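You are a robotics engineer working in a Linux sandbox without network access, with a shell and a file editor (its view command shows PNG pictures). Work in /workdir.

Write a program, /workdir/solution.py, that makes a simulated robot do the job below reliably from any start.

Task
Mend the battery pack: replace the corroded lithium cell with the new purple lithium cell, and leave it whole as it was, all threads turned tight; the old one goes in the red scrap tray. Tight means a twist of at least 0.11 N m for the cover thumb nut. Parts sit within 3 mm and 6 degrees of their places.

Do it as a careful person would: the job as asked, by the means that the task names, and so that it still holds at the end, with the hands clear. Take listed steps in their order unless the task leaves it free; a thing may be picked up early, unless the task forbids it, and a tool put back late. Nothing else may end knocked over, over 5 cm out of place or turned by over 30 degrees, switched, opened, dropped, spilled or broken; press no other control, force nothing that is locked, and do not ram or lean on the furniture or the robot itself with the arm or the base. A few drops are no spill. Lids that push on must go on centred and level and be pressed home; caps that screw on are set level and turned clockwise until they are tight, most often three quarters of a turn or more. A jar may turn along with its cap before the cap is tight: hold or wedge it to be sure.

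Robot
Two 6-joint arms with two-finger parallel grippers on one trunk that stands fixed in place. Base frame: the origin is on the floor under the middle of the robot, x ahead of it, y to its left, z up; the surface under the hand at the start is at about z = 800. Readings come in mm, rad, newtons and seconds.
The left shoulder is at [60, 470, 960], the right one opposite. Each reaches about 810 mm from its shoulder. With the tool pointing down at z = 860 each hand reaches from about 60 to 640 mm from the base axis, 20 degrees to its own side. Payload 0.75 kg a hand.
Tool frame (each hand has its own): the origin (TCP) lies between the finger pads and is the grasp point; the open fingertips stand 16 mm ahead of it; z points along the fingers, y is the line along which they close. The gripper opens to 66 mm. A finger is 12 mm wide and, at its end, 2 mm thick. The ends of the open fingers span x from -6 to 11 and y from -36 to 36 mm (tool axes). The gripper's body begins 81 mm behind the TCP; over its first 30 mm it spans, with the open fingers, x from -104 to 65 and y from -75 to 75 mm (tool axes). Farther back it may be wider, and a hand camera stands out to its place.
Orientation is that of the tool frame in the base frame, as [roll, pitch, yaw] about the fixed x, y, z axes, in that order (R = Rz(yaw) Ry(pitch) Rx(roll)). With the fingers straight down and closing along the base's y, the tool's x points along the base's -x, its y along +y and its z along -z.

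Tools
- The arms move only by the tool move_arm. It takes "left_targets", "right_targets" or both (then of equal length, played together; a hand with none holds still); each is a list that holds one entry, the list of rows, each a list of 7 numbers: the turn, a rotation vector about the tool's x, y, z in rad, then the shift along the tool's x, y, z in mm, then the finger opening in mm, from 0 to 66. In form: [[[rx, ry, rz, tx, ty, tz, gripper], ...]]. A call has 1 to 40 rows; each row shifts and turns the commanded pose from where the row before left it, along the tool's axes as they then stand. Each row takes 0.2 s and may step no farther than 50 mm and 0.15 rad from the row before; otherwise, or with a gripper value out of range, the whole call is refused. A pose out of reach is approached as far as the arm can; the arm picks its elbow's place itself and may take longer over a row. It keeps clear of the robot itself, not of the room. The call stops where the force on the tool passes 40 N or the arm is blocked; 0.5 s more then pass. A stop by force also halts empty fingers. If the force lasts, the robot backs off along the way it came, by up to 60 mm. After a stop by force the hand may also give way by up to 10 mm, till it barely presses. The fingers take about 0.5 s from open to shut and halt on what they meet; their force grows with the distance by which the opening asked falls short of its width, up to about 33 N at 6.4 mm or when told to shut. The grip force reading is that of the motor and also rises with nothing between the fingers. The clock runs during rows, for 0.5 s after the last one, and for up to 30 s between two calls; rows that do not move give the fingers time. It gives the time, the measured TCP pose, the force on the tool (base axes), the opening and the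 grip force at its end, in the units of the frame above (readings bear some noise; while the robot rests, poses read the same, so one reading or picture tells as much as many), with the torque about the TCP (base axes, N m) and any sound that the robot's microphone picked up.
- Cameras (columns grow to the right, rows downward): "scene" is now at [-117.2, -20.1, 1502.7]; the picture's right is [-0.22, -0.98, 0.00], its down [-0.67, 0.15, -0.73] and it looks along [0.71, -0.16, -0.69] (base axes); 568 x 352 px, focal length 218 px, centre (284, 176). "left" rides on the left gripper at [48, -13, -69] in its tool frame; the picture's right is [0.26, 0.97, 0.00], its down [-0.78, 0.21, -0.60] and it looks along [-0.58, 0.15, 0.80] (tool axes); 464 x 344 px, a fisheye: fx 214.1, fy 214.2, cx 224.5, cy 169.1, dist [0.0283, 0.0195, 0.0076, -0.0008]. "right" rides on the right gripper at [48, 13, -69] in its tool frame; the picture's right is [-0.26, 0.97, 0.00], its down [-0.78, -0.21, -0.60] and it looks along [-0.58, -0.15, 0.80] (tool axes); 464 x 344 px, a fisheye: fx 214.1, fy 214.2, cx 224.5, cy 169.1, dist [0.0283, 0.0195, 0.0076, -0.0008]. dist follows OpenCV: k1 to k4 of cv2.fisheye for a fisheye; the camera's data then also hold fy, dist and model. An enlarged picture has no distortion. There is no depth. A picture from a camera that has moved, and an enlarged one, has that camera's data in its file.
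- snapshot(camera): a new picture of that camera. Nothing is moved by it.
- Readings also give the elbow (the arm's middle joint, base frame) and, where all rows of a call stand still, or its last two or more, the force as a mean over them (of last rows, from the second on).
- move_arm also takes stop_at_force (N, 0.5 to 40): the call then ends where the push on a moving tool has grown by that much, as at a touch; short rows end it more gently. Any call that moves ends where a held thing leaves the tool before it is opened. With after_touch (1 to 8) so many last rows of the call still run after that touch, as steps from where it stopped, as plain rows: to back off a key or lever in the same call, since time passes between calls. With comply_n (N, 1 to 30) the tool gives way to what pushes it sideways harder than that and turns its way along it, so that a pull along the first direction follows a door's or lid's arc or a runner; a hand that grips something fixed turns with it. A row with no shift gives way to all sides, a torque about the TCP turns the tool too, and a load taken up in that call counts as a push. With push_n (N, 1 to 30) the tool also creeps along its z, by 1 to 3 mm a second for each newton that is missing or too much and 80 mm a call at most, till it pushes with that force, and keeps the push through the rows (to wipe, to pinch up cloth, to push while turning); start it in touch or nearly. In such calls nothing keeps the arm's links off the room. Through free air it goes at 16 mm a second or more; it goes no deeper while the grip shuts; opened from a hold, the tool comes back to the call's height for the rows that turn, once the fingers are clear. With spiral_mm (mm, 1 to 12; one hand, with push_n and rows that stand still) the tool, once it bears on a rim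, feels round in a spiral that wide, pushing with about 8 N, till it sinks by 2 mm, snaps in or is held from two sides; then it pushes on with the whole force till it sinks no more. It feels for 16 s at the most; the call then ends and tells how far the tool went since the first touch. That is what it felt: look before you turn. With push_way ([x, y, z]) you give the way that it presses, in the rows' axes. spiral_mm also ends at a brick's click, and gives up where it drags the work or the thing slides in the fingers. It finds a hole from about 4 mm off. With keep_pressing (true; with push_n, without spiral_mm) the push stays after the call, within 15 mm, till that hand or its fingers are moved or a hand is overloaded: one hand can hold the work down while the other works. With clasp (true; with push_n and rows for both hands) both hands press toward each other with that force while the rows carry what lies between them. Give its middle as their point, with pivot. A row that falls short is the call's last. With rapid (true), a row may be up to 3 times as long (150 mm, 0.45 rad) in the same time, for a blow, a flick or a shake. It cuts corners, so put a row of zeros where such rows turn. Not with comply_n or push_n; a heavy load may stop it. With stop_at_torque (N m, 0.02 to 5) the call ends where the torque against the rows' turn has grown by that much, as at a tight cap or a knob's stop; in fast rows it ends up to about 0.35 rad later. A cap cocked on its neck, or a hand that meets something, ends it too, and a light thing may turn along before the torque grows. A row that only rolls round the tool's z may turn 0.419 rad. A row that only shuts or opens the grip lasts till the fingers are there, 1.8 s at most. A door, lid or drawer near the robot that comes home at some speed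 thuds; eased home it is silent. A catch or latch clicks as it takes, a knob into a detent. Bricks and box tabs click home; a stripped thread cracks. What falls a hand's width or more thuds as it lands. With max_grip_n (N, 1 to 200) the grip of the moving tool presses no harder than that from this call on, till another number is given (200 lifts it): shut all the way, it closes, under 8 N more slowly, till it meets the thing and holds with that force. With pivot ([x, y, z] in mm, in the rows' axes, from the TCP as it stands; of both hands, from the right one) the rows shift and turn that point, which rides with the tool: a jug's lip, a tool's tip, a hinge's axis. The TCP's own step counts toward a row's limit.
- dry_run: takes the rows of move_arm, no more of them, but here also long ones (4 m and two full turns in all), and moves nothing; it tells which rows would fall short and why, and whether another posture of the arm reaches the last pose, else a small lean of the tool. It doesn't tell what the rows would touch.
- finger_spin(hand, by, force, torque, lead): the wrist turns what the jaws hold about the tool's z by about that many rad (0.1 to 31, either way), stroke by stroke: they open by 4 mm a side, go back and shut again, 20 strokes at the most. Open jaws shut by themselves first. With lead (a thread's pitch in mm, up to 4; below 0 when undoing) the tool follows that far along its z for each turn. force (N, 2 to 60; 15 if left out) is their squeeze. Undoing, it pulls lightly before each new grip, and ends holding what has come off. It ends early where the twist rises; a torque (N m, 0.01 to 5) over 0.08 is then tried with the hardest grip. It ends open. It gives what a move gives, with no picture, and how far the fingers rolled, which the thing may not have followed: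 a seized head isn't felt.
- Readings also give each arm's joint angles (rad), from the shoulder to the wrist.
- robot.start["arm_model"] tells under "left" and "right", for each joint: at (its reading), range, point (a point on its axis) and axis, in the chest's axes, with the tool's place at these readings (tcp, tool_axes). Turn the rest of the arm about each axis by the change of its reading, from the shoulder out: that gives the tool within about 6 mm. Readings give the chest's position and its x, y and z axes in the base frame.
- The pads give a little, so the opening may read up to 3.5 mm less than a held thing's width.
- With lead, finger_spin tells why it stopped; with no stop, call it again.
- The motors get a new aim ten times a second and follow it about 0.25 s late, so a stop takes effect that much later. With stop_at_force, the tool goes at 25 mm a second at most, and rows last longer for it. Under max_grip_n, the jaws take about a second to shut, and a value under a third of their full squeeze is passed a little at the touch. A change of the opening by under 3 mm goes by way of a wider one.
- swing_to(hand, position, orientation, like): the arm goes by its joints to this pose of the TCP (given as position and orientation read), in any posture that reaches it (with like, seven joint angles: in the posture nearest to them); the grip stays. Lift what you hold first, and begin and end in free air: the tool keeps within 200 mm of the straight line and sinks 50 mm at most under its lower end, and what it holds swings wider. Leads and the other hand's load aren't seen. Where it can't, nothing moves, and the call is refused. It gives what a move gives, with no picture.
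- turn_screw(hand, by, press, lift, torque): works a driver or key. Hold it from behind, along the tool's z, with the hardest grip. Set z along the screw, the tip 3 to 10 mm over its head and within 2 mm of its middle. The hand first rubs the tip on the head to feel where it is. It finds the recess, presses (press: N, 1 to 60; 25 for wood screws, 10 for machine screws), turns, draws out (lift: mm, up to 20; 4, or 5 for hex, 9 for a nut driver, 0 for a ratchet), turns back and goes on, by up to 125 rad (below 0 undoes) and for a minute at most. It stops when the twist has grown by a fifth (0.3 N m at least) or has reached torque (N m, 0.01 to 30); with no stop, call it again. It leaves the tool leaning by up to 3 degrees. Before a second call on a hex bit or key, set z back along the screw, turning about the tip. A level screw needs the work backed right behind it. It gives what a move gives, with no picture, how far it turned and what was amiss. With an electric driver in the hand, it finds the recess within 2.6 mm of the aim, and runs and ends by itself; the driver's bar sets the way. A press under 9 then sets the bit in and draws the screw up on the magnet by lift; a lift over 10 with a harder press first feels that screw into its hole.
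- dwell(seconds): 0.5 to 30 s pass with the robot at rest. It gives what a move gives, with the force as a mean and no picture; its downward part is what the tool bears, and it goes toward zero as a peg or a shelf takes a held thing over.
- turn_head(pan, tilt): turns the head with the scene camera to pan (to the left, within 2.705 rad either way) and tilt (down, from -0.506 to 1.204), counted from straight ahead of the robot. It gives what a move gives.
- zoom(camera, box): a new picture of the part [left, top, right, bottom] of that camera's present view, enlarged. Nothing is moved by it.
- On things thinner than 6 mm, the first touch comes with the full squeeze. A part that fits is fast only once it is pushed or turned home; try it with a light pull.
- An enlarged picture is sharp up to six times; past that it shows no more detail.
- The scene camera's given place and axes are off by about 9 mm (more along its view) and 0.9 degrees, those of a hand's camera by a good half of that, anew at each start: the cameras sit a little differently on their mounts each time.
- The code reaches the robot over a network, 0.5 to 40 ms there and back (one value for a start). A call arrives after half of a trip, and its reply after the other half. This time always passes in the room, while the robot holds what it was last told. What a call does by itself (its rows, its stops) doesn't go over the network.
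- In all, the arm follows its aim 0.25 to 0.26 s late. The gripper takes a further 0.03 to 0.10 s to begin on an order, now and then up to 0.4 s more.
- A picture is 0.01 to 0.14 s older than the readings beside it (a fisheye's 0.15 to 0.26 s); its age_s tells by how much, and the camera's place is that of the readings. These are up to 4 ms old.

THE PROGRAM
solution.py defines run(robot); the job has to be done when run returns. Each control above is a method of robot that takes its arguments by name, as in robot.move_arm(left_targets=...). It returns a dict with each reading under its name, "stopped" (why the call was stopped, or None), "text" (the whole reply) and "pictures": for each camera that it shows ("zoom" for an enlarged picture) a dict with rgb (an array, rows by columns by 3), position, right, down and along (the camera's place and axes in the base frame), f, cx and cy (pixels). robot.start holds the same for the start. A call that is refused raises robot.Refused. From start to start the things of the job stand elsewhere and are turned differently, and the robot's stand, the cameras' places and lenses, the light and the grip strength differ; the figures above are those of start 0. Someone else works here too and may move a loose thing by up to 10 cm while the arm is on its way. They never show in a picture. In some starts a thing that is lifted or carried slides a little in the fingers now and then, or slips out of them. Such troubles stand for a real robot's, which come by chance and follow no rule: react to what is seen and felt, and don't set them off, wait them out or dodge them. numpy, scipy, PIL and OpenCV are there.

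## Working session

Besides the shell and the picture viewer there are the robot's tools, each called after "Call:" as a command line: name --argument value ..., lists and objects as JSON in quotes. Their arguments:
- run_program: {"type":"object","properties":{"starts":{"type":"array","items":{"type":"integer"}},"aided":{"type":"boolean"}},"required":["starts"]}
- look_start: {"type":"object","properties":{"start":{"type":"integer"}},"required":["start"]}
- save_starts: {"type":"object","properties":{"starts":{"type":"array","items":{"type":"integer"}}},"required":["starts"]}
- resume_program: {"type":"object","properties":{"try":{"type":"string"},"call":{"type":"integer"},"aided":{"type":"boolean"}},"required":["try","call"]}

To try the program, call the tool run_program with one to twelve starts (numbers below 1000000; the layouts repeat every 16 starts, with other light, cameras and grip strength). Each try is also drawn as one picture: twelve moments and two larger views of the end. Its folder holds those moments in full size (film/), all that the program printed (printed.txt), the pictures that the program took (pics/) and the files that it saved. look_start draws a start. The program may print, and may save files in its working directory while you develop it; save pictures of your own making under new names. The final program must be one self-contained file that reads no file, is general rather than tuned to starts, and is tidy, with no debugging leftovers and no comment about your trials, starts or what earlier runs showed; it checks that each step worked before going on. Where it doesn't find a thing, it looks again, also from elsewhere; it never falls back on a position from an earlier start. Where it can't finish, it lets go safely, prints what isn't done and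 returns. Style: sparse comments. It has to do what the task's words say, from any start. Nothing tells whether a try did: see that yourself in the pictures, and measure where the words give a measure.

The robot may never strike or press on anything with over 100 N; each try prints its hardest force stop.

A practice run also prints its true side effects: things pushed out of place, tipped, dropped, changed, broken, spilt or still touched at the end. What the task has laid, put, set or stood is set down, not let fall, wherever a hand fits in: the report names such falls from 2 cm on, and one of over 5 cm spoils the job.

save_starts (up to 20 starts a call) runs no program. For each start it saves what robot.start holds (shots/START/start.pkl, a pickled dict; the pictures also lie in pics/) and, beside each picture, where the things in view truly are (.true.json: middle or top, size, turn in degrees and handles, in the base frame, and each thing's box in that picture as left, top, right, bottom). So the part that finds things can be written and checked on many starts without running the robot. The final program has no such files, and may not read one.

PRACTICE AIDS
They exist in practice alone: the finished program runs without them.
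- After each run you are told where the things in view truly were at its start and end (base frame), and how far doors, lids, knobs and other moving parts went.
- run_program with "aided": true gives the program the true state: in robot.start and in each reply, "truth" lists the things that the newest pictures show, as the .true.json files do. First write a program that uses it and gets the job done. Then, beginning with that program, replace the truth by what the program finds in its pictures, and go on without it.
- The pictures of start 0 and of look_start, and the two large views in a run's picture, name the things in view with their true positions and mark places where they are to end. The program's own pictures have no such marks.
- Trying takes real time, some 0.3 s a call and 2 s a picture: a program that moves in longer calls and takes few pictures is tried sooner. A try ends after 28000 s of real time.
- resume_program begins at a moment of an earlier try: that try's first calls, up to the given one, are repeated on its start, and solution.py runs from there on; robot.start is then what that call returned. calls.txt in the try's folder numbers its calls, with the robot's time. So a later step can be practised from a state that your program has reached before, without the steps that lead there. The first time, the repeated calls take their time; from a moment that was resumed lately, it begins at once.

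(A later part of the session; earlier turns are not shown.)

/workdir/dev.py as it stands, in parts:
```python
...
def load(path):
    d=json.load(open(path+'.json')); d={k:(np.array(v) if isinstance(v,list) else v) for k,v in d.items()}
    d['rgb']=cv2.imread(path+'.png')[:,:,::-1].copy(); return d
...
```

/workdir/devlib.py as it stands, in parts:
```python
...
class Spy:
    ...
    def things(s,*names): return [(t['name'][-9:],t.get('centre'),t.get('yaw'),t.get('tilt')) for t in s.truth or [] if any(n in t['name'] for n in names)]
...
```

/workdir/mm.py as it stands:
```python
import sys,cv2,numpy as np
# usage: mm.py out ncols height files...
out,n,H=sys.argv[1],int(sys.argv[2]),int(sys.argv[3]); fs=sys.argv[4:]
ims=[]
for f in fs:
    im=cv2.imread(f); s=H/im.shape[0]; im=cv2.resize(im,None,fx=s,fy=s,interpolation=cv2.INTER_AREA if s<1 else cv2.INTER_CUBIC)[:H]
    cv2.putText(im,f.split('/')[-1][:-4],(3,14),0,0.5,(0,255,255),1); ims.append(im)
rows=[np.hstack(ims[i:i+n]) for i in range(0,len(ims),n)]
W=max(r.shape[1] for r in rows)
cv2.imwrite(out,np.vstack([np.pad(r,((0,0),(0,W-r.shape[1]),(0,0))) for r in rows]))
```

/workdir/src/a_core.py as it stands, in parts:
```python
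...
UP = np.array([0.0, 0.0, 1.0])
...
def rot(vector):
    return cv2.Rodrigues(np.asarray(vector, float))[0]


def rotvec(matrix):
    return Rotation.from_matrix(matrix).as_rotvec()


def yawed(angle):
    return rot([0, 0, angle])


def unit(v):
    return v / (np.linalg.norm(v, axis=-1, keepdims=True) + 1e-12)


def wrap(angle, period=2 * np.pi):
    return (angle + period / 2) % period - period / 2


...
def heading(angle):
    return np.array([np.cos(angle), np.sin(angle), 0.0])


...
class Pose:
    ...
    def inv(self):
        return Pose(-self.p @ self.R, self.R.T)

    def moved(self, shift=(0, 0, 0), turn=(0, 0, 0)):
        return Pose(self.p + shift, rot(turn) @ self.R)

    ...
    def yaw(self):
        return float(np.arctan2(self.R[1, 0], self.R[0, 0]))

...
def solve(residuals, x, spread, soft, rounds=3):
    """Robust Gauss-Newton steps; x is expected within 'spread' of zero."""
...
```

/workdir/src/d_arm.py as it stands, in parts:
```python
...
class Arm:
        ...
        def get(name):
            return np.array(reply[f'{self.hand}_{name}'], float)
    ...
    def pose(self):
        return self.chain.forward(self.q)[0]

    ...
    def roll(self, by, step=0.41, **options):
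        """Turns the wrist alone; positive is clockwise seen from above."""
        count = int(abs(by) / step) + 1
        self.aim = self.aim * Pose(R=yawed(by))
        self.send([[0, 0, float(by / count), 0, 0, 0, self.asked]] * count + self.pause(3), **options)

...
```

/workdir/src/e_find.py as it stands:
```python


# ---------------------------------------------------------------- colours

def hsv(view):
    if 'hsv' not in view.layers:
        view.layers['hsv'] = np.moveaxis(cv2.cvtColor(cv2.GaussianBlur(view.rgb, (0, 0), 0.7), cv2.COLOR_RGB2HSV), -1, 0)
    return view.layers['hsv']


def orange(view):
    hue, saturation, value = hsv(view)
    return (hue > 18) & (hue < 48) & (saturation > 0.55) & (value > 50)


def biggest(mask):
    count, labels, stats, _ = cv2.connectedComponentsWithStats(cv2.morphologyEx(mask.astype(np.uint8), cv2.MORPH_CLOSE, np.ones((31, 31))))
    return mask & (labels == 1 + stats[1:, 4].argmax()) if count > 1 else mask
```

View /workdir/pics/m0.png

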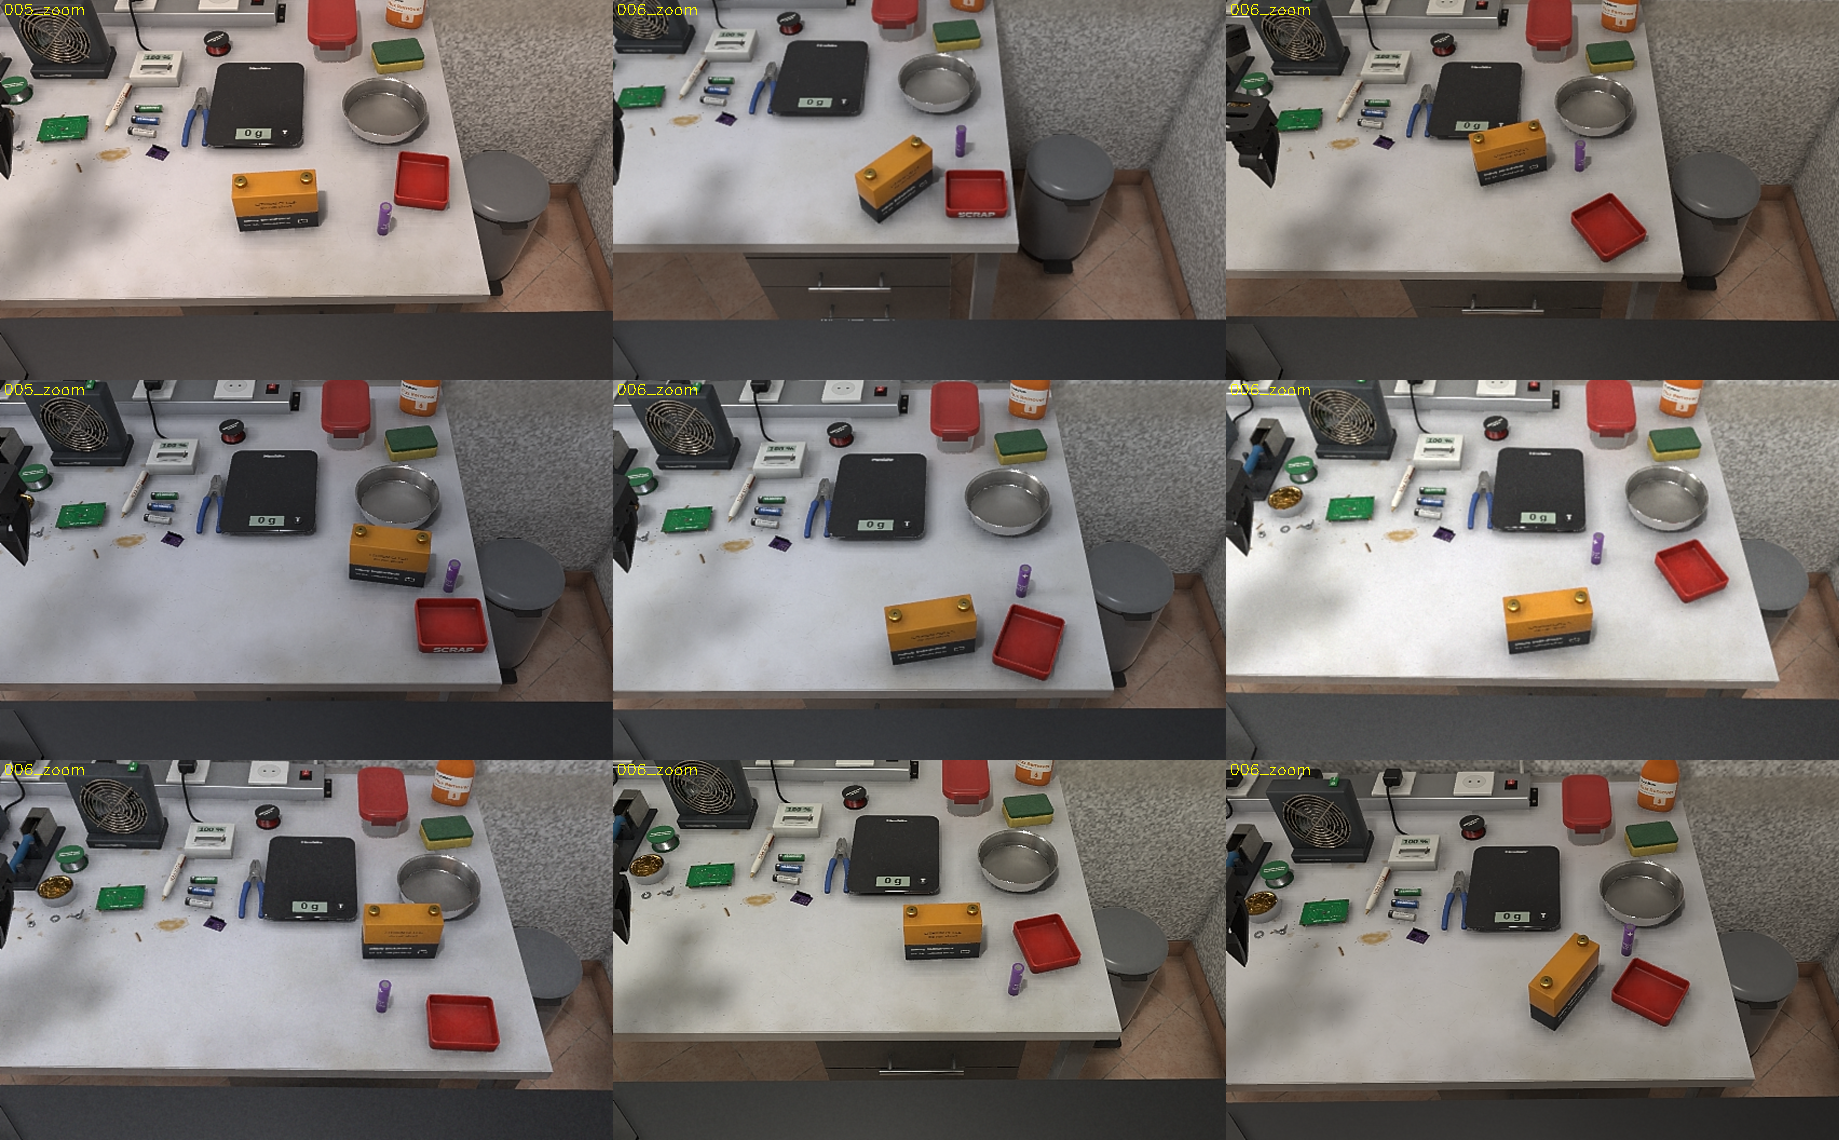

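```bash
cd /workdir && python3 mm.py pics/m0.png 4 330 runs/018_start16/pics/0{10,13,17,28}_right.png $(ls runs/018_start20/pics/*right.png | sed -n '2p;4p') $(ls runs/019_start31/pics/*right.png | sed -n '3p;6p') && python3 - <<'E'
import pickle,numpy as np
d=pickle.load(open('runs/018_start16/data.pkl','rb'))
m=d['start']['arm_model']['left']
for k in m: print(k,np.round(np.array(m[k],float),2).tolist())
E
```

```text
at [0.7, 0.1, 0.0, 1.39, -0.0, 1.66, 0.7]
range [[-3.05, 3.05], [-1.82, 1.22], [0.0, 0.0], [0.03, 3.11], [-3.05, 3.05], [-1.83, 2.2], [-3.05, 3.05]]
point [[60.0, 470.0, -48.1], [60.0, 470.0, 0.0], [60.0, 470.0, 0.0], [128.5, 412.2, 292.4], [280.8, 283.5, 307.6], [357.0, 219.2, 315.1], [355.7, 220.3, 210.4]]
axis [[0.0, 0.0, -1.0], [0.65, 0.76, 0.0], [0.0, 0.0, 0.0], [0.65, 0.76, 0.0], [-0.76, 0.64, -0.08], [0.65, 0.76, 0.0], [0.01, -0.01, 1.0]]
slides [0.0, 0.0, 0.0, 0.0, 0.0, 0.0, 0.0]
tcp [354.7, 221.3, 115.4]
tool_axes [[-1.0, 0.0, 0.01], [0.0, 1.0, 0.01], [-0.01, 0.01, -1.0]]
```

View /workdir/pics/m0.png

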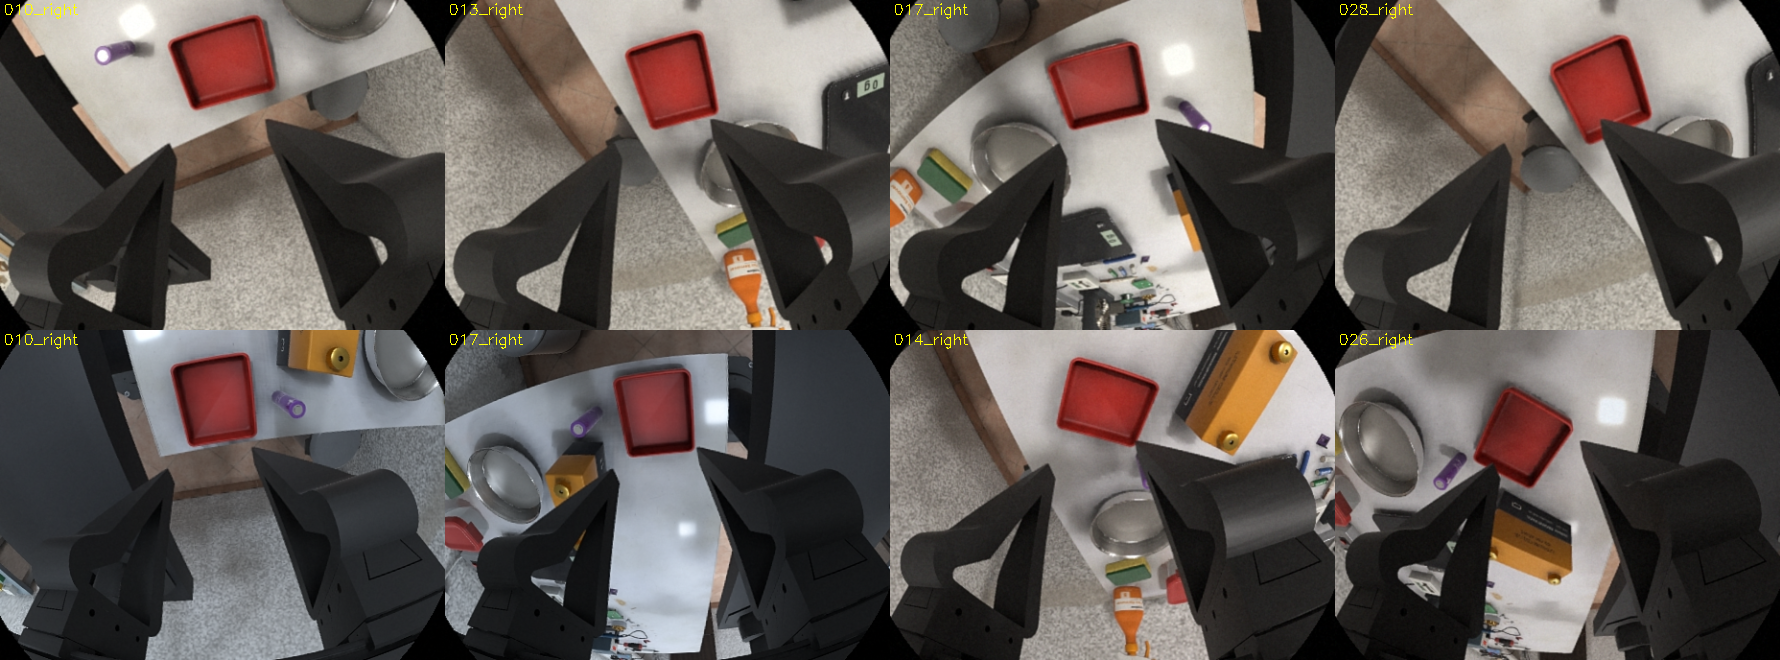

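```bash
cd /workdir && mkdir -p old && cp -r src old/src1 && cat > src/b_vision.py <<'E'


# ---------------------------------------------------------------- pictures

LAYERS = {
    'orange': lambda r, g, b: r - b,
    'red': lambda r, g, b: r - (g + b) / 2,
    'blue': lambda r, g, b: b - r,
    'purple': lambda r, g, b: (r + b) / 2 - g,
    'dark': lambda r, g, b: -r,
    'hole': lambda r, g, b: b - (r + g) / 2,
}


def white_of(picture):
    """The bench's colour in a picture that shows much of it."""
    pixels = np.asarray(picture['rgb'], float).reshape(-1, 3)
    low, high = np.percentile(pixels.sum(1), [82, 96])
    return np.median(pixels[(pixels.sum(1) >= low) & (pixels.sum(1) <= high)], axis=0)


class View:
    """A picture, scaled so that the bench reads 200, with its lens and the camera's pose 'eye'."""

    def __init__(self, picture, white=None):
        white = white_of(picture) if white is None else white
        self.rgb = (np.asarray(picture['rgb']) * (200 / white)).astype(np.float32)
        self.focal = np.array([picture['f'], picture.get('fy', picture['f'])], float)
        self.centre = np.array([picture['cx'], picture['cy']], float) - 0.3
        self.dist = picture['dist'] if picture.get('model') == 'fisheye' else None
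        axes = np.array([picture[k] for k in ('right', 'down', 'along')], float).T
        self.eye = Pose(picture['position'], rot(rotvec(axes)))
        self.hidden = np.zeros(self.rgb.shape[:2], np.uint8)
        self.smooth = cv2.GaussianBlur(self.rgb, (0, 0), 0.7)
        self.hsv = np.moveaxis(cv2.cvtColor(self.smooth, cv2.COLOR_RGB2HSV), -1, 0)

    def lens(self, local):
        x, y, z = np.moveaxis(local, -1, 0)
        if self.dist is None:
            scale = 1 / np.maximum(z, 1.0)
        else:
            radius = np.hypot(x, y) + 1e-9
            angle = np.minimum(np.arctan2(radius, z), 1.6)
            scale = angle * np.polyval([*self.dist[::-1], 1], angle ** 2) / radius
        return self.centre + self.focal * np.stack([x * scale, y * scale], -1)

    def pixels(self, points):
        return self.lens((points - self.eye.p) @ self.eye.R)

    def scale(self, point):
        """Pixels a millimetre at this point."""
        return self.focal[0] / np.linalg.norm(point - self.eye.p, axis=-1)

    def inside(self, pixels, margin=1):
        size = np.array(self.rgb.shape[1::-1])
        return ((pixels >= margin) & (pixels <= size - 1 - margin)).all(-1)

    def box(self, points, margin=0):
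        size = np.array(self.rgb.shape[1::-1])
        pixels = np.clip(self.pixels(points), 0, size)
        return np.r_[np.maximum(pixels.min(0) - margin, 0), np.minimum(pixels.max(0) + margin, size)].astype(int)

    def layer(self, name):
        return LAYERS[name](*np.moveaxis(self.smooth, -1, 0))

    def tint(self, low, high, saturation):
        hue, strength, value = self.hsv
        return ((hue - low) % 360 < high - low) & (strength > saturation) & (value > 30)

    def shadow(self, shapes, margin=0):
        """Mask of what these convex shapes (base frame) cover in the picture."""
        mask = np.zeros_like(self.hidden)
        for corners in shapes:
            pixels = np.clip(outline(self, self.eye, corners, 10)[1], -9000, 9000)
            cv2.fillPoly(mask, [np.round(pixels * 4).astype(np.int32)], 1, shift=2)
        return cv2.dilate(mask, np.ones((2 * margin + 1,) * 2, np.uint8))


def sample(image, pixels, order=1):
    return map_coordinates(image, [pixels[..., 1], pixels[..., 0]], order=order, mode='nearest')


def outline(view, eye, corners, spacing=6.0):
    """Points on the outline of a convex shape as seen from 'eye', their pixels and outward normals."""
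    local = (corners - eye.p) @ eye.R
    towards = unit(unit(local).mean(0))
    side = unit(np.cross([0, 1, 0.01], towards))
    flat = local @ np.array([side, np.cross(towards, side)]).T / np.maximum(local @ towards, 1e-3)[:, None]
    first = cv2.convexHull((flat * 1000).astype(np.float32), returnPoints=False).ravel()
    second = np.roll(first, -1)
    seen = view.lens(local)
    lengths = np.clip(np.linalg.norm(seen[second] - seen[first], axis=1), 1e-6, 1500)
    ends = np.cumsum(lengths)
    count = max(16, ends[-1] // spacing)
    marks = np.arange(0.5, count) * ends[-1] / count
    edge = np.searchsorted(ends, marks)
    runs = (local[second] - local[first])[edge]
    mixed = local[second][edge] - runs * ((ends[edge] - marks) / lengths[edge])[:, None]
    pixels = view.lens(mixed)
    along = unit(view.lens(mixed + unit(runs) * 0.1) - pixels)
    return eye(mixed), pixels, np.stack([along[:, 1], -along[:, 0]], -1)


def find_edges(view, layer, pixels, normals, reach, contrast):
    """Along each normal, the place where the layer falls most steeply."""
    steps = np.arange(-reach - 2, reach + 2.01, 0.5)
    values = sample(view.layer(layer), pixels[:, None] + steps[None, :, None] * normals[:, None])
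    fall = values[:, :-8] - values[:, 8:]
    best = fall.argmax(1)
    rows = np.arange(len(best))[:, None]
    window = best[:, None] + np.arange(8)
    slope = np.maximum(values[rows, window] - values[rows, window + 1], 0) ** 2
    shift = (slope * (steps[window] + 0.25)).sum(1) / (slope.sum(1) + 1e-9)
    return pixels + shift[:, None] * normals, fall.max(1) > contrast


class Part:
    """A convex shape whose outline shows in one layer, save where 'screens' hide it."""

    def __init__(self, corners, layer, contrast, screens=(), keep=None, reach=99, spacing=6.0):
        self.corners, self.layer, self.contrast = corners, layer, contrast
        self.screens, self.keep, self.reach, self.spacing = screens, keep, reach, spacing


class Trace:
    """The edges found in a view within 'reach' mm of the outline of a body at this pose."""

    def __init__(self, view, parts, pose, reach, hidden=True):
        self.view, self.expected = view, 0
        rows = []
        for part in parts:
            points, pixels, normals = outline(view, pose.inv() * view.eye, part.corners, part.spacing)
            scale = view.scale(pose(points))
            span = np.clip(min(reach, part.reach) * np.median(scale), 2, 40)
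            mask = view.shadow([pose(s) for s in part.screens], 2) | view.hidden * hidden
            found, good = find_edges(view, part.layer, pixels, normals, span, part.contrast)
            due = view.inside(pixels, 2) & (sample(mask, pixels, 0) == 0)
            if part.keep:
                due &= part.keep(points)
            self.expected += due.sum()
            good &= due & view.inside(found, 2) & (sample(mask, found, 0) == 0)
            rows.append(np.hstack([points, found, normals / np.maximum(scale / 2.5, 1)[:, None]])[good])
        self.points, self.found, self.normals = np.hsplit(np.vstack(rows), [3, 5])

    def misses(self, eye):
        """Distances from the edges, in pixels of at least 0.4 mm, for a camera at 'eye' in the body's frame."""
        return ((self.view.lens((self.points - eye.p) @ eye.R) - self.found) * self.normals).sum(1)


def fit(views, parts, pose, spread, reaches=(7, 3.5, 2, 1.2)):
    """The pose at which the outlines match best, and the share of them that do.

    'spread' is how far off the given pose may be: along its x, y, z and about them."""
    def shifted(x):
        return pose * Pose(x[:3], rot(x[3:]))

    def misses(x):
        back = shifted(x).inv()
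        return np.concatenate([t.misses(back * t.view.eye) for t in traces])

    x = np.zeros(6)
    for reach in reaches:
        traces = [Trace(view, parts, shifted(x), reach) for view in views]
        x = solve(misses, x, np.array(spread, float), reach * 0.6)
    return shifted(x), (np.abs(misses(x)) < 1.5).sum() / max(12, sum(t.expected for t in traces))


def match(view, mask, hull, places, turns):
    """For each place and turn of a shape: the share of the mask just inside its outline less that outside."""
    corners = places[:, None] + np.einsum('nij,kj->nki', turns, hull)
    compass = np.array([heading(a)[:2] for a in np.arange(12) * np.pi / 6])
    rim = np.take_along_axis(corners, (view.pixels(corners) @ compass.T).argmax(1)[..., None], 1)
    run = np.roll(rim, -1, 1) - rim
    marks = view.pixels(rim[:, :, None] + run[:, :, None] * np.array([1, 3, 5])[:, None] / 6)
    along = marks[:, :, 2:] - marks[:, :, :1]
    out = unit(along[..., ::-1] * [1, -1]) * np.maximum(3 * view.scale(places), 1.5)[:, None, None, None]
    inner, outer = marks - out, marks + out
    core = (marks + marks.mean((1, 2), keepdims=True)) / 2
    length = np.linalg.norm(along, axis=-1) * np.ones(3)
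    image = np.where(view.hidden, np.nan, cv2.GaussianBlur(mask.astype(np.float32), (0, 0), 1.0))
    gain = 0.7 * sample(image, inner, 0) + 0.3 * sample(image, core, 0) - sample(image, outer, 0)
    weight = length * (view.inside(inner) & view.inside(outer) & np.isfinite(gain))
    whole = length.sum((1, 2)) + 1e-9
    return (np.nan_to_num(gain) * weight).sum((1, 2)) / np.maximum(weight.sum((1, 2)), 0.5 * whole)


def search(view, mask, hull, pose, radius, swing=0.0, step=4.0):
    """The best match for a shape within 'radius' of this pose and within 'swing' of its yaw."""
    ticks = np.arange(-(radius // step), radius // step + 1) * step
    shifts = np.stack(np.meshgrid(ticks, ticks, [0.0]), -1).reshape(-1, 3)
    centres = view.pixels(pose(hull).mean(0) + shifts)
    size = int(0.5 * np.ptp(hull, axis=0).min() * view.scale(pose.p)) + 2
    filled = sample(cv2.blur((mask | (view.hidden > 0)).astype(np.float32), (size, size)), centres, 0)
    near = sample(cv2.blur(mask.astype(np.float32), (3 * size, 3 * size)), centres, 0)
    shifts = shifts[(filled > 0.25) & (near > 0.05) & view.inside(centres, -size)]
    if not len(shifts):
        return pose, 0.0
    lever = np.linalg.norm(hull[:, :2] if pose.tilt < 0.5 else hull, axis=1).max()
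    angles = np.linspace(-swing, swing, 2 * int(np.ceil(swing * lever / step / 1.5)) + 1)
    best, found = -1.0, pose
    for angle in angles:
        turns = np.broadcast_to(yawed(angle) @ pose.R, (len(shifts), 3, 3))
        scores = match(view, mask, hull, pose.p + shifts, turns) - np.linalg.norm(shifts, axis=1) / 4000
        if scores.max() > best:
            best, found = scores.max(), pose.moved(shifts[scores.argmax()], UP * angle)
    return found, best
E
cat > src/c_shapes.py <<'E'


# ---------------------------------------------------------------- the things, in mm

def block(length, width, low, high):
    return np.array([[x * length / 2, y * width / 2, z] for x in (1, -1) for y in (1, -1) for z in (low, high)])


def rounded_box(length, width, low, high, radius, domed=True):
    corners = []
    for sx, sy in ((1, 1), (-1, 1), (-1, -1), (1, -1)):
        middle = np.array([sx * (length / 2 - radius), sy * (width / 2 - radius), 0])
        for angle in np.linspace(0, np.pi / 2, 4):
            out = heading(angle) * [sx, sy, 0] * radius
            corners.append(middle + out + UP * low)
            for rise in np.linspace(0, np.pi / 2, 5) if domed else [0]:
                corners.append(middle + out * np.cos(rise) + UP * (high - radius * (domed - np.sin(rise))))
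    return np.unique(np.round(corners, 4), axis=0)


def drum(x, radius, *heights, sides=32):
    return np.array([heading(a) * radius + [x, 0, z] for a in np.arange(sides) * 2 * np.pi / sides for z in heights])


def finger(side, opening, length=30):
    y = opening / 2 + 0.1
    tip = [[x, y + t, TIP] for x in (8.39, -1.24) for t in (0, 1.62)]
    back = TIP - length
    root = [[8.39 + 0.2 * length, y, back], [-1.24 - 0.35 * length, y, back],
            [8.39 + 0.2 * length, y + 1.62 + 0.43 * length, back],
            [-1.24 - 0.2 * length, y + 1.62 + 0.43 * length, back]]
    return np.array(tip + root) * [1, side, 1]


TIP = 16.0
STUD = 47.0
COVER_TOP = 89.0
COVER = rounded_box(122, 45.9, 43, COVER_TOP, 2.08)
BASE = rounded_box(121.6, 45.3, 1.95, 43, 1.24, False)
NUT_ROOM = [drum(x, 10, COVER_TOP, 110) for x in (STUD, -STUD)]
COVER_PARTS = [Part(COVER, 'orange', 30, NUT_ROOM)]
PACK_PARTS = COVER_PARTS + [Part(BASE, 'dark', 15, [COVER], lambda p: p[:, 2] < 38, reach=2)]
E
cat > t1.py <<'E'
import pickle,glob,time
exec(''.join(open(f).read() for f in sorted(glob.glob('src/[a-c]_*.py'))))
np.set_printoptions(precision=2, suppress=True, linewidth=200)
def mk(d,white=None):
    e=d['eye']; pic=dict(rgb=d['rgb'],f=d['focal'][0],fy=d['focal'][1],cx=d['centre'][0]+.3,cy=d['centre'][1]+.3,position=e[0],right=e[1][:,0],down=e[1][:,1],along=e[1][:,2])
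    if d['dist'] is not None: pic.update(model='fisheye',dist=d['dist'])
    v=View(pic,white); v.hidden=d['hidden']
    for k in('read','opening'):
        if k in d: setattr(v,k,d[k])
    if 'tool' in d: v.tool=Pose(*d['tool'])
    return v
def stats(v,shape):
    m=cv2.erode(v.shadow([shape]),np.ones((3,3)))>0; m&=v.hidden==0
    h,s,val=v.hsv[:,m]; h=np.where(h>320,h-360,h)
    return 'h%s s%s v%s'%(np.percentile(h,[10,50,90]).round(),np.percentile(s,[10,50,90]),np.percentile(val,[10,50,90]).round())
if __name__=='__main__':
  for f in sorted(glob.glob('runs/01[89]_*/data.pkl')):
    d=pickle.load(open(f,'rb')); v=mk(d['scene'][1]); T={t['name']:t for t in d['truth'] if 'centre' in t}; out=f[5:16]
    for name,hull,mask,sw in (('battery case',block(122,46,42,89),v.tint(18,48,.55),np.pi/2),('red scrap tray',block(100,85,0,25),v.tint(-15,14,.55),np.pi/2),('purple lithium cell',drum(0,9,0,65,sides=8),v.tint(255,305,.25),0)):
        t0=time.time(); p,s=search(v,mask,hull,Pose([400,0,800]),350,sw)
        out+=' | %s %.0f s%.2f t%.1f'%((p.p-T[name]['centre'])[:2].round(),np.degrees(wrap(p.yaw-np.radians(T[name]['yaw']),np.pi))*(sw>0),s,time.time()-t0)
        if f[15] in '604': print('   ',name,stats(v,p(hull)))
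    print(out)
E
python3 t1.py
```

```text
    battery case h[31. 34. 35.] s[0.67 0.75 0.78] v[139. 175. 209.]
    red scrap tray h[3. 3. 3.] s[0.68 0.76 0.83] v[113. 145. 164.]
    purple lithium cell h[273. 275. 279.] s[0.16 0.34 0.44] v[ 95. 125. 147.]
018_start16 | [20. 13.] 1 s0.81 t0.5 | [23.  9.] -1 s0.73 t0.5 | [18. 11.] 0 s0.69 t0.0
018_start17 | [10. 16.] 0 s0.64 t0.5 | [ 6. 21.] -5 s0.64 t0.3 | [ 2. 22.] -0 s0.69 t0.0
018_start18 | [15. -7.] -4 s0.63 t0.4 | [14. -7.] 0 s0.62 t0.3 | [10. -8.] 0 s0.62 t0.0
018_start19 | [  0. -13.] 1 s0.72 t0.4 | [4. 2.] 2 s0.57 t0.3 | [-1. -6.] 0 s0.60 t0.0
    battery case h[31. 32. 33.] s[0.68 0.76 0.78] v[123. 160. 192.]
    red scrap tray h[1. 2. 3.] s[0.41 0.74 0.83] v[ 94. 127. 155.]
    purple lithium cell h[272. 277. 282.] s[0.19 0.37 0.54] v[ 74.  98. 123.]
018_start20 | [ 5. -7.] -1 s0.80 t0.4 | [ 2. -7.] 0 s0.62 t0.3 | [ 4. -5.] -0 s0.68 t0.0
018_start21 | [6. 6.] -2 s0.69 t0.4 | [8. 2.] -1 s0.72 t0.3 | [8. 4.] 0 s0.71 t0.0
018_start22 | [-7.  0.] 0 s0.75 t0.4 | [-8. -1.] 1 s0.70 t0.5 | [-5. -2.] -0 s0.67 t0.0
018_start23 | [11. 10.] -5 s0.67 t0.5 | [10. 18.] -4 s0.54 t0.4 | [ 7. 10.] -0 s0.63 t0.0
    battery case h[31. 34. 35.] s[0.64 0.75 0.78] v[137. 172. 195.]
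    red scrap tray h[3. 3. 4.] s[0.51 0.74 0.83] v[102. 138. 162.]
    purple lithium cell h[268. 275. 279.] s[0.05 0.36 0.49] v[ 50. 110. 137.]
019_start24 | [-17.  12.] 0 s0.76 t0.4 | [-22.   9.] 0 s0.62 t0.4 | [-2. 16.] -0 s0.60 t0.0
    battery case h[31. 33. 35.] s[0.6  0.75 0.78] v[131. 163. 197.]
    red scrap tray h[2. 3. 4.] s[0.44 0.75 0.83] v[102. 140. 161.]
    purple lithium cell h[272. 274. 276.] s[0.12 0.32 0.44] v[ 95. 122. 149.]
019_start26 | [-8. 21.] 4 s0.65 t0.5 | [-9. 21.] -8 s0.55 t0.3 | [-9. 19.] -0 s0.63 t0.0
    battery case h[31. 33. 35.] s[0.63 0.76 0.79] v[126. 165. 205.]
    red scrap tray h[3. 3. 4.] s[0.62 0.77 0.86] v[103. 139. 160.]
    purple lithium cell h[273. 274. 277.] s[0.12 0.35 0.44] v[ 95. 124. 144.]
019_start30 | [ 3. 20.] 3 s0.76 t0.4 | [ 7. 19.] 0 s0.58 t0.4 | [ 4. 22.] 0 s0.62 t0.0
019_start31 | [-22.   2.] 0 s0.59 t0.5 | [-21.   5.] 2 s0.62 t0.5 | [-23.   9.] -0 s0.69 t0.0
```

```bash
cd /workdir && ls runs/015_start12/pics/*.png | sed 's/.*\///' | tr '\n' ' '; echo; ls runs/016_start12/pics/*.png | sed 's/.*\///' | tr '\n' ' ' | cut -c1-200
```

```text
000_left.png 000_right.png 000_scene.png 007_zoom.png 011_zoom.png 014_zoom.png 018_zoom.png 022_zoom.png 026_zoom.png 031_zoom.png 044_zoom.png 055_zoom.png 066_zoom.png 075_zoom.png 086_zoom.png 099_zoom.png 109_zoom.png 127_zoom.png 145_zoom.png 155_zoom.png 165_zoom.png 175_zoom.png 183_zoom.png 193_zoom.png 201_zoom.png 211_zoom.png 219_zoom.png 231_zoom.png 237_zoom.png 246_zoom.png 257_left.png 266_zoom.png 269_zoom.png 272_zoom.png 276_zoom.png 280_zoom.png 283_zoom.png 286_zoom.png 290_zoom.png 293_zoom.png 297_zoom.png 300_zoom.png 
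302_left.png 314_zoom.png 319_zoom.png 327_zoom.png 330_zoom.png 334_zoom.png 337_zoom.png 341_zoom.png 344_zoom.png 347_zoom.png 351_zoom.png 355_zoom.png 358_zoom.png 361_zoom.png 
```

```bash
cd /workdir && python3 mm.py pics/m0.png 3 400 runs/015_start12/pics/{044_zoom,127_zoom,145_zoom,257_left}.png runs/016_start12/pics/{314,319}_zoom.png
```

```text
(no output)
```

View /workdir/pics/m0.png

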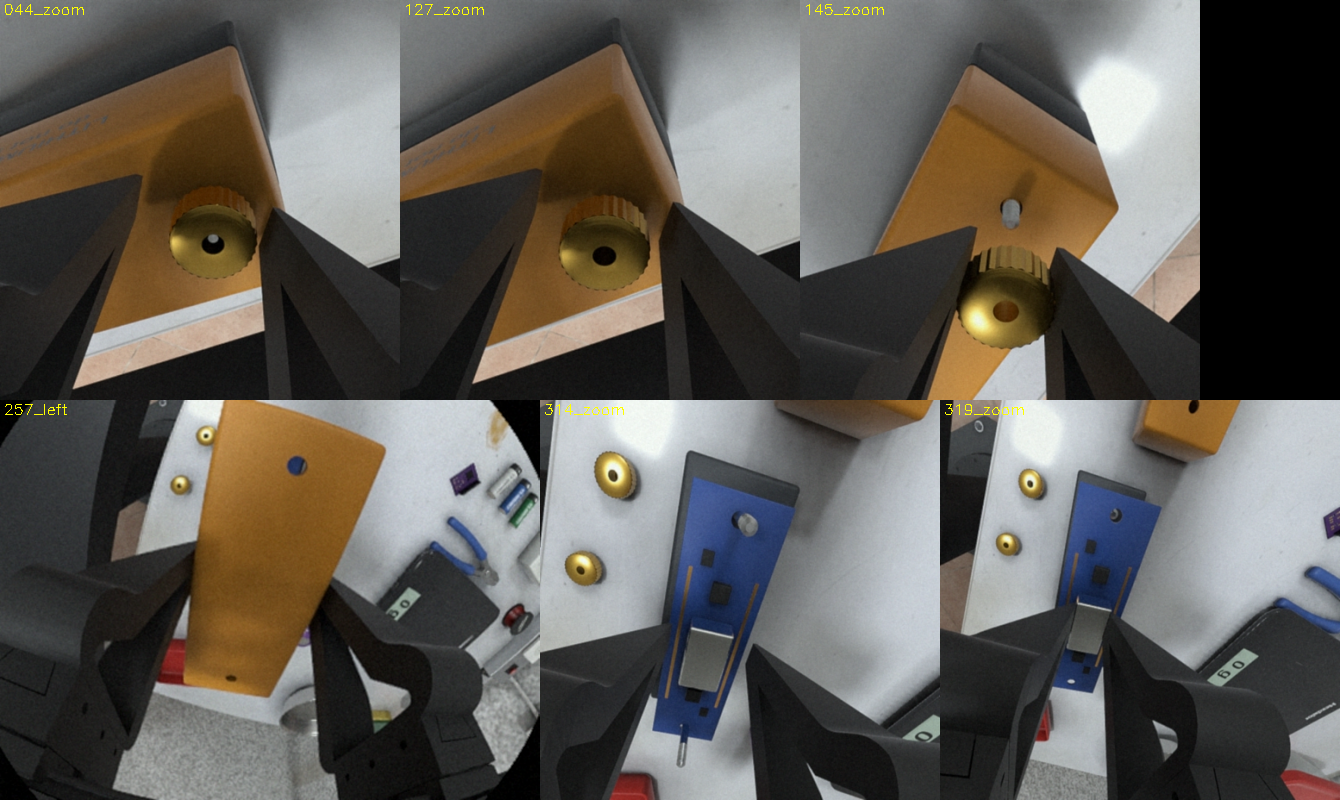

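```bash
cd /workdir && python3 - <<'E'
s=open('src/b_vision.py').read()
s=s.replace("""    'hole': lambda r, g, b: b - (r + g) / 2,
""","""    'brass': lambda r, g, b: 200 * (g - 0.55 * r - 0.45 * b) / (g + 25),
""")
s=s.replace("""        return LAYERS[name](*np.moveaxis(self.smooth, -1, 0))
""","""        return LAYERS[name.lstrip('-')](*np.moveaxis(self.smooth, -1, 0)) * (-1 if name[0] == '-' else 1)
""")
open('src/b_vision.py','w').write(s)
s=open('src/c_shapes.py').read()
s=s[:s.index('TIP = 16.0')]+'''def orange(view):
    return view.tint(20, 41, 0.5)


def brass(view):
    return view.tint(28, 62, 0.4)


def red(view):
    return view.tint(-12, 12, 0.45)


def blue(view):
    return view.tint(205, 240, 0.45)


def purple(view):
    return view.tint(255, 300, 0.22)


def corroded(view):
    return view.tint(10, 32, 0.45) | view.tint(60, 130, 0.08)


def dark(view):
    return (view.hsv[2] < 95) | blue(view) | purple(view) | corroded(view)


class Kind:
    """What a thing looks like and how it is held. Its frame lies in the middle of its foot.

    'body' is the room it takes, 'hull' the part of it that has the colour, 'tips' the height
    of the fingertips in a grip from above and 'width' what they close on."""

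    def __init__(self, body, colour, parts, hull=None, held=None, tips=0.0, width=0.0):
        self.body, self.colour, self.parts, self.tips, self.width = body, colour, parts, tips, width
        self.hull = body if hull is None else hull
        self.held = held or parts
        self.size = np.ptp(body, axis=0)
        self.round = self.size[0] < 20


BENCH = 800.0
TIP = 16.0
STUD = 47.0
PITCH = 24.0
CELL_FOOT, COVER_FOOT, BOARD_FOOT, COVER_TOP, STUD_TOP = 6.0, 42.0, 71.0, 89.0, 98.0

SHELL = rounded_box(122, 45.9, 43, COVER_TOP, 2.08)
BASE = rounded_box(121.4, 45.5, 2, 42.5, 1.5)
PLATE = block(108, 32, 1, 2)
CAN = block(27, 17, 2, 15)
STUDS = [drum(x, 3, 42, STUD_TOP + 1, sides=8) for x in (STUD, -STUD)]
NUTS = [drum(x, 10, COVER_TOP, 110, sides=12) for x in (STUD, -STUD)]
CELLS = [drum(x, 10, 42, 72, sides=12) for x in (PITCH, 0, -PITCH)]
SHELL_PART = Part(SHELL, 'orange', 30, NUTS)
BOARD_PART = Part(PLATE, 'blue', 25, [CAN])
STUD_PART = Part(np.vstack([drum(0, 2, -9, -2.5), drum(0, 1.2, 0)]), 'blue', 25,
                 keep=lambda p: p[:, 2] > -4, spacing=2)

PACK = Kind(block(122, 46, 0, 100), orange,
            [SHELL_PART, Part(BASE, 'dark', 15, [SHELL], lambda p: p[:, 2] < 38, reach=2)],
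            block(122, 46, COVER_FOOT, COVER_TOP), [SHELL_PART], tips=58, width=46)
BOARDED = Kind(block(122, 46, 0, STUD_TOP), dark,
               [Part(PLATE + UP * BOARD_FOOT, 'blue', 25, [CAN + UP * BOARD_FOOT] + STUDS),
                Part(BASE, 'dark', 25, [block(110, 34, 70, 75)] + CELLS + STUDS)],
               np.vstack([block(122, 46, 0, 42), block(108, 32, 73, 73)[::2]]))
BARE = Kind(block(122, 46, 0, STUD_TOP), dark, [Part(BASE, 'dark', 25, CELLS + STUDS)], block(122, 46, 0, 42))
COVER = Kind(block(122, 46, 0, 47), orange, [Part(SHELL - UP * COVER_FOOT, 'orange', 30)],
             held=[Part(SHELL - UP * COVER_FOOT, 'orange', 30)]
             + [Part(drum(x, 2.5, 47), '-orange', 25, reach=2, spacing=2) for x in (STUD, -STUD)],
             tips=22, width=46)
BOARD = Kind(block(108, 32, 0, 14), blue, [BOARD_PART], PLATE,
             [BOARD_PART] + [Part(drum(x, 2.5, 2), '-blue', 20, reach=2, spacing=2) for x in (STUD, -STUD)],
             tips=5, width=16)
NUT = Kind(drum(0, 9, 0, 11, sides=8), brass, [Part(drum(0, 8.9, 0.5, 10.5), 'orange', 25, spacing=4)],
           held=[Part(drum(0, 8.9, 10.5), 'brass', 8, keep=lambda p: p[:, 0] > -2),
                 Part(drum(0, 2.23, 11), '-brass', 8, reach=2, spacing=2)], tips=2, width=17)
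CELL = Kind(drum(0, 9, 0, 65, sides=8), purple, [Part(drum(0, 9, 0.3, 64), 'purple', 12, spacing=4)],
            tips=45, width=18)
OLD_CELL = Kind(CELL.body, corroded, [Part(drum(0, 5.3, 65), 'red', 20, spacing=2)], tips=45, width=18)
TRAY = Kind(block(100, 85, 0, 25), red, [Part(rounded_box(100, 85, 1, 25, 6, False), 'red', 25)])


class Thing:
    """A loose thing. While it is 'fitted', it sits at 'seat' in the pack; 'grip' is its pose in a hand."""

    def __init__(self, name, kind, seat=None):
        self.name, self.kind, self.seat = name, kind, seat
        self.pose, self.grip, self.fitted = None, None, seat is not None
'''
open('src/c_shapes.py','w').write(s)
E
cat > src/e_bench.py <<'E'


# ---------------------------------------------------------------- the bench

class Bench:
    """Where the bench is clear, from a picture of the scene camera."""

    STEP = 4.0
    CORNER = np.array([140.0, -480.0])
    GRID = CORNER + STEP * np.moveaxis(np.mgrid[:150, :260], 0, -1)
    CLUTTER = 45.0

    def __init__(self, view, things):
        pixels = view.pixels(np.dstack([self.GRID, np.full(self.GRID.shape[:2], BENCH)]))
        grey = cv2.GaussianBlur(view.rgb.min(2), (0, 0), 1.2)
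        slope = np.hypot(*np.gradient(grey)) / (grey + 20)
        plain = (slope < 0.022) & (view.hsv[1] < 0.2) & (grey > 70)
        labels = cv2.connectedComponents(plain.astype(np.uint8), connectivity=4)[1]
        bench = labels == 1 + np.bincount(labels[plain], grey[plain] ** 2)[1:].argmax()
        bench = cv2.dilate(bench.astype(np.uint8), np.ones((3, 3)))
        self.clear = (sample(bench, pixels, 0) > 0) & view.inside(pixels)
        self.behind = {t: sample(view.shadow([t.pose(t.kind.body)], 9), pixels, 0) > 0 for t in things}
        self.unseen = np.any([np.zeros_like(self.clear), *self.behind.values()], axis=0)

    def read(self, grid, points):
        return map_coordinates(grid, np.moveaxis((points[..., :2] - self.CORNER) / self.STEP, -1, 0),
                               order=0, mode='nearest')

    def footprint(self, thing):
        corners = (thing.pose(thing.kind.body)[:, 1::-1] - self.CORNER[::-1]) / self.STEP
        hull = cv2.convexHull(np.round(corners).astype(np.int32))
        return cv2.fillConvexPoly(np.zeros(self.clear.shape, np.uint8), hull, 1) > 0

    def heights(self, things, margin):
        """How high things stand at each place, or within 'margin' of it."""
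        grid = np.where(self.clear | self.unseen, 0, self.CLUTTER).astype(np.float32)
        grid = cv2.morphologyEx(grid, cv2.MORPH_OPEN, np.ones((3, 3)))
        for thing in things:
            top = thing.pose(thing.kind.body)[:, 2].max() - BENCH
            grid = np.maximum(grid, self.footprint(thing) * np.float32(top))
        size = 2 * int(margin / self.STEP) + 1
        return cv2.dilate(grid, cv2.getStructuringElement(cv2.MORPH_ELLIPSE, (size, size))) + BENCH

    def room(self, things, leaving):
        """The distance from each place to the nearest thing or edge, once 'leaving' has left."""
        free = self.clear | (self.behind.get(leaving, False) & self.footprint(leaving))
        free |= cv2.morphologyEx((free | self.behind.get(leaving, False)).astype(np.uint8), cv2.MORPH_ERODE,
                                 np.ones((3, 3))) > 0
        for thing in things:
            free &= ~self.footprint(thing)
        return cv2.distanceTransform(free.astype(np.uint8), cv2.DIST_L2, 5) * self.STEP
E
rm src/e_find.py
cat > t2.py <<'E'
from t1 import *
exec(open('src/e_bench.py').read())
ims=[]
for f in sorted(glob.glob('runs/01[89]_*/data.pkl')):
    d=pickle.load(open(f,'rb')); v=mk(d['scene'][1]); things=[]
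    for k in (PACK,TRAY,CELL):
        t=Thing('',k); p,s=search(v,k.colour(v),k.hull,Pose([400,0,800]),350,0 if k.round else np.pi/2)
        t.pose,sh=fit([v],k.parts,p,[5,5,.01,1e-4,1e-4,.1]); things.append(t); print('%.2f/%.2f'%(s,sh),end=' ')
    b=Bench(v,things); H=b.heights(things,0)-800; R=b.room(things,things[2])
    im=np.dstack([H*2.5,np.minimum(R*4,255),b.clear*80]).astype(np.uint8)
    for s in (1,-1):
        dd=np.linalg.norm(b.GRID-[60,470*s],axis=-1); im[abs(dd-570)<2]=255; print(int(((dd<570)&(R>40)).sum()*.16),end=' ')
    print(f[5:16]); ims.append(cv2.resize(im[::-1,::-1],None,fx=1.6,fy=1.6,interpolation=cv2.INTER_NEAREST))
cv2.imwrite('pics/a.png',np.vstack([np.hstack(ims[i:i+3]) for i in range(0,12,3)])[:,:,::-1])
E
python3 t2.py
```

```text
0.84/0.98 0.73/1.00 0.76/0.95 598 102 018_start16
0.69/1.00 0.67/0.70 0.71/1.00 620 0 018_start17
0.69/1.00 0.71/0.73 0.68/0.94 431 0 018_start18
0.74/0.83 0.56/0.34 0.65/0.94 603 29 018_start19
0.83/1.00 0.68/0.81 0.74/1.00 877 102 018_start20
0.74/1.00 0.75/0.69 0.75/1.00 689 41 018_start21
0.80/1.00 0.71/0.89 0.74/1.00 635 48 018_start22
0.73/0.98 0.56/0.48 0.68/1.00 673 133 018_start23
0.78/1.00 0.73/0.81 0.60/0.72 638 103 019_start24
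0.71/1.00 0.60/0.59 0.71/0.95 879 125 019_start26
0.79/0.97 0.65/0.66 0.70/0.95 745 47 019_start30
0.65/0.94 0.66/0.60 0.71/1.00 659 36 019_start31
```

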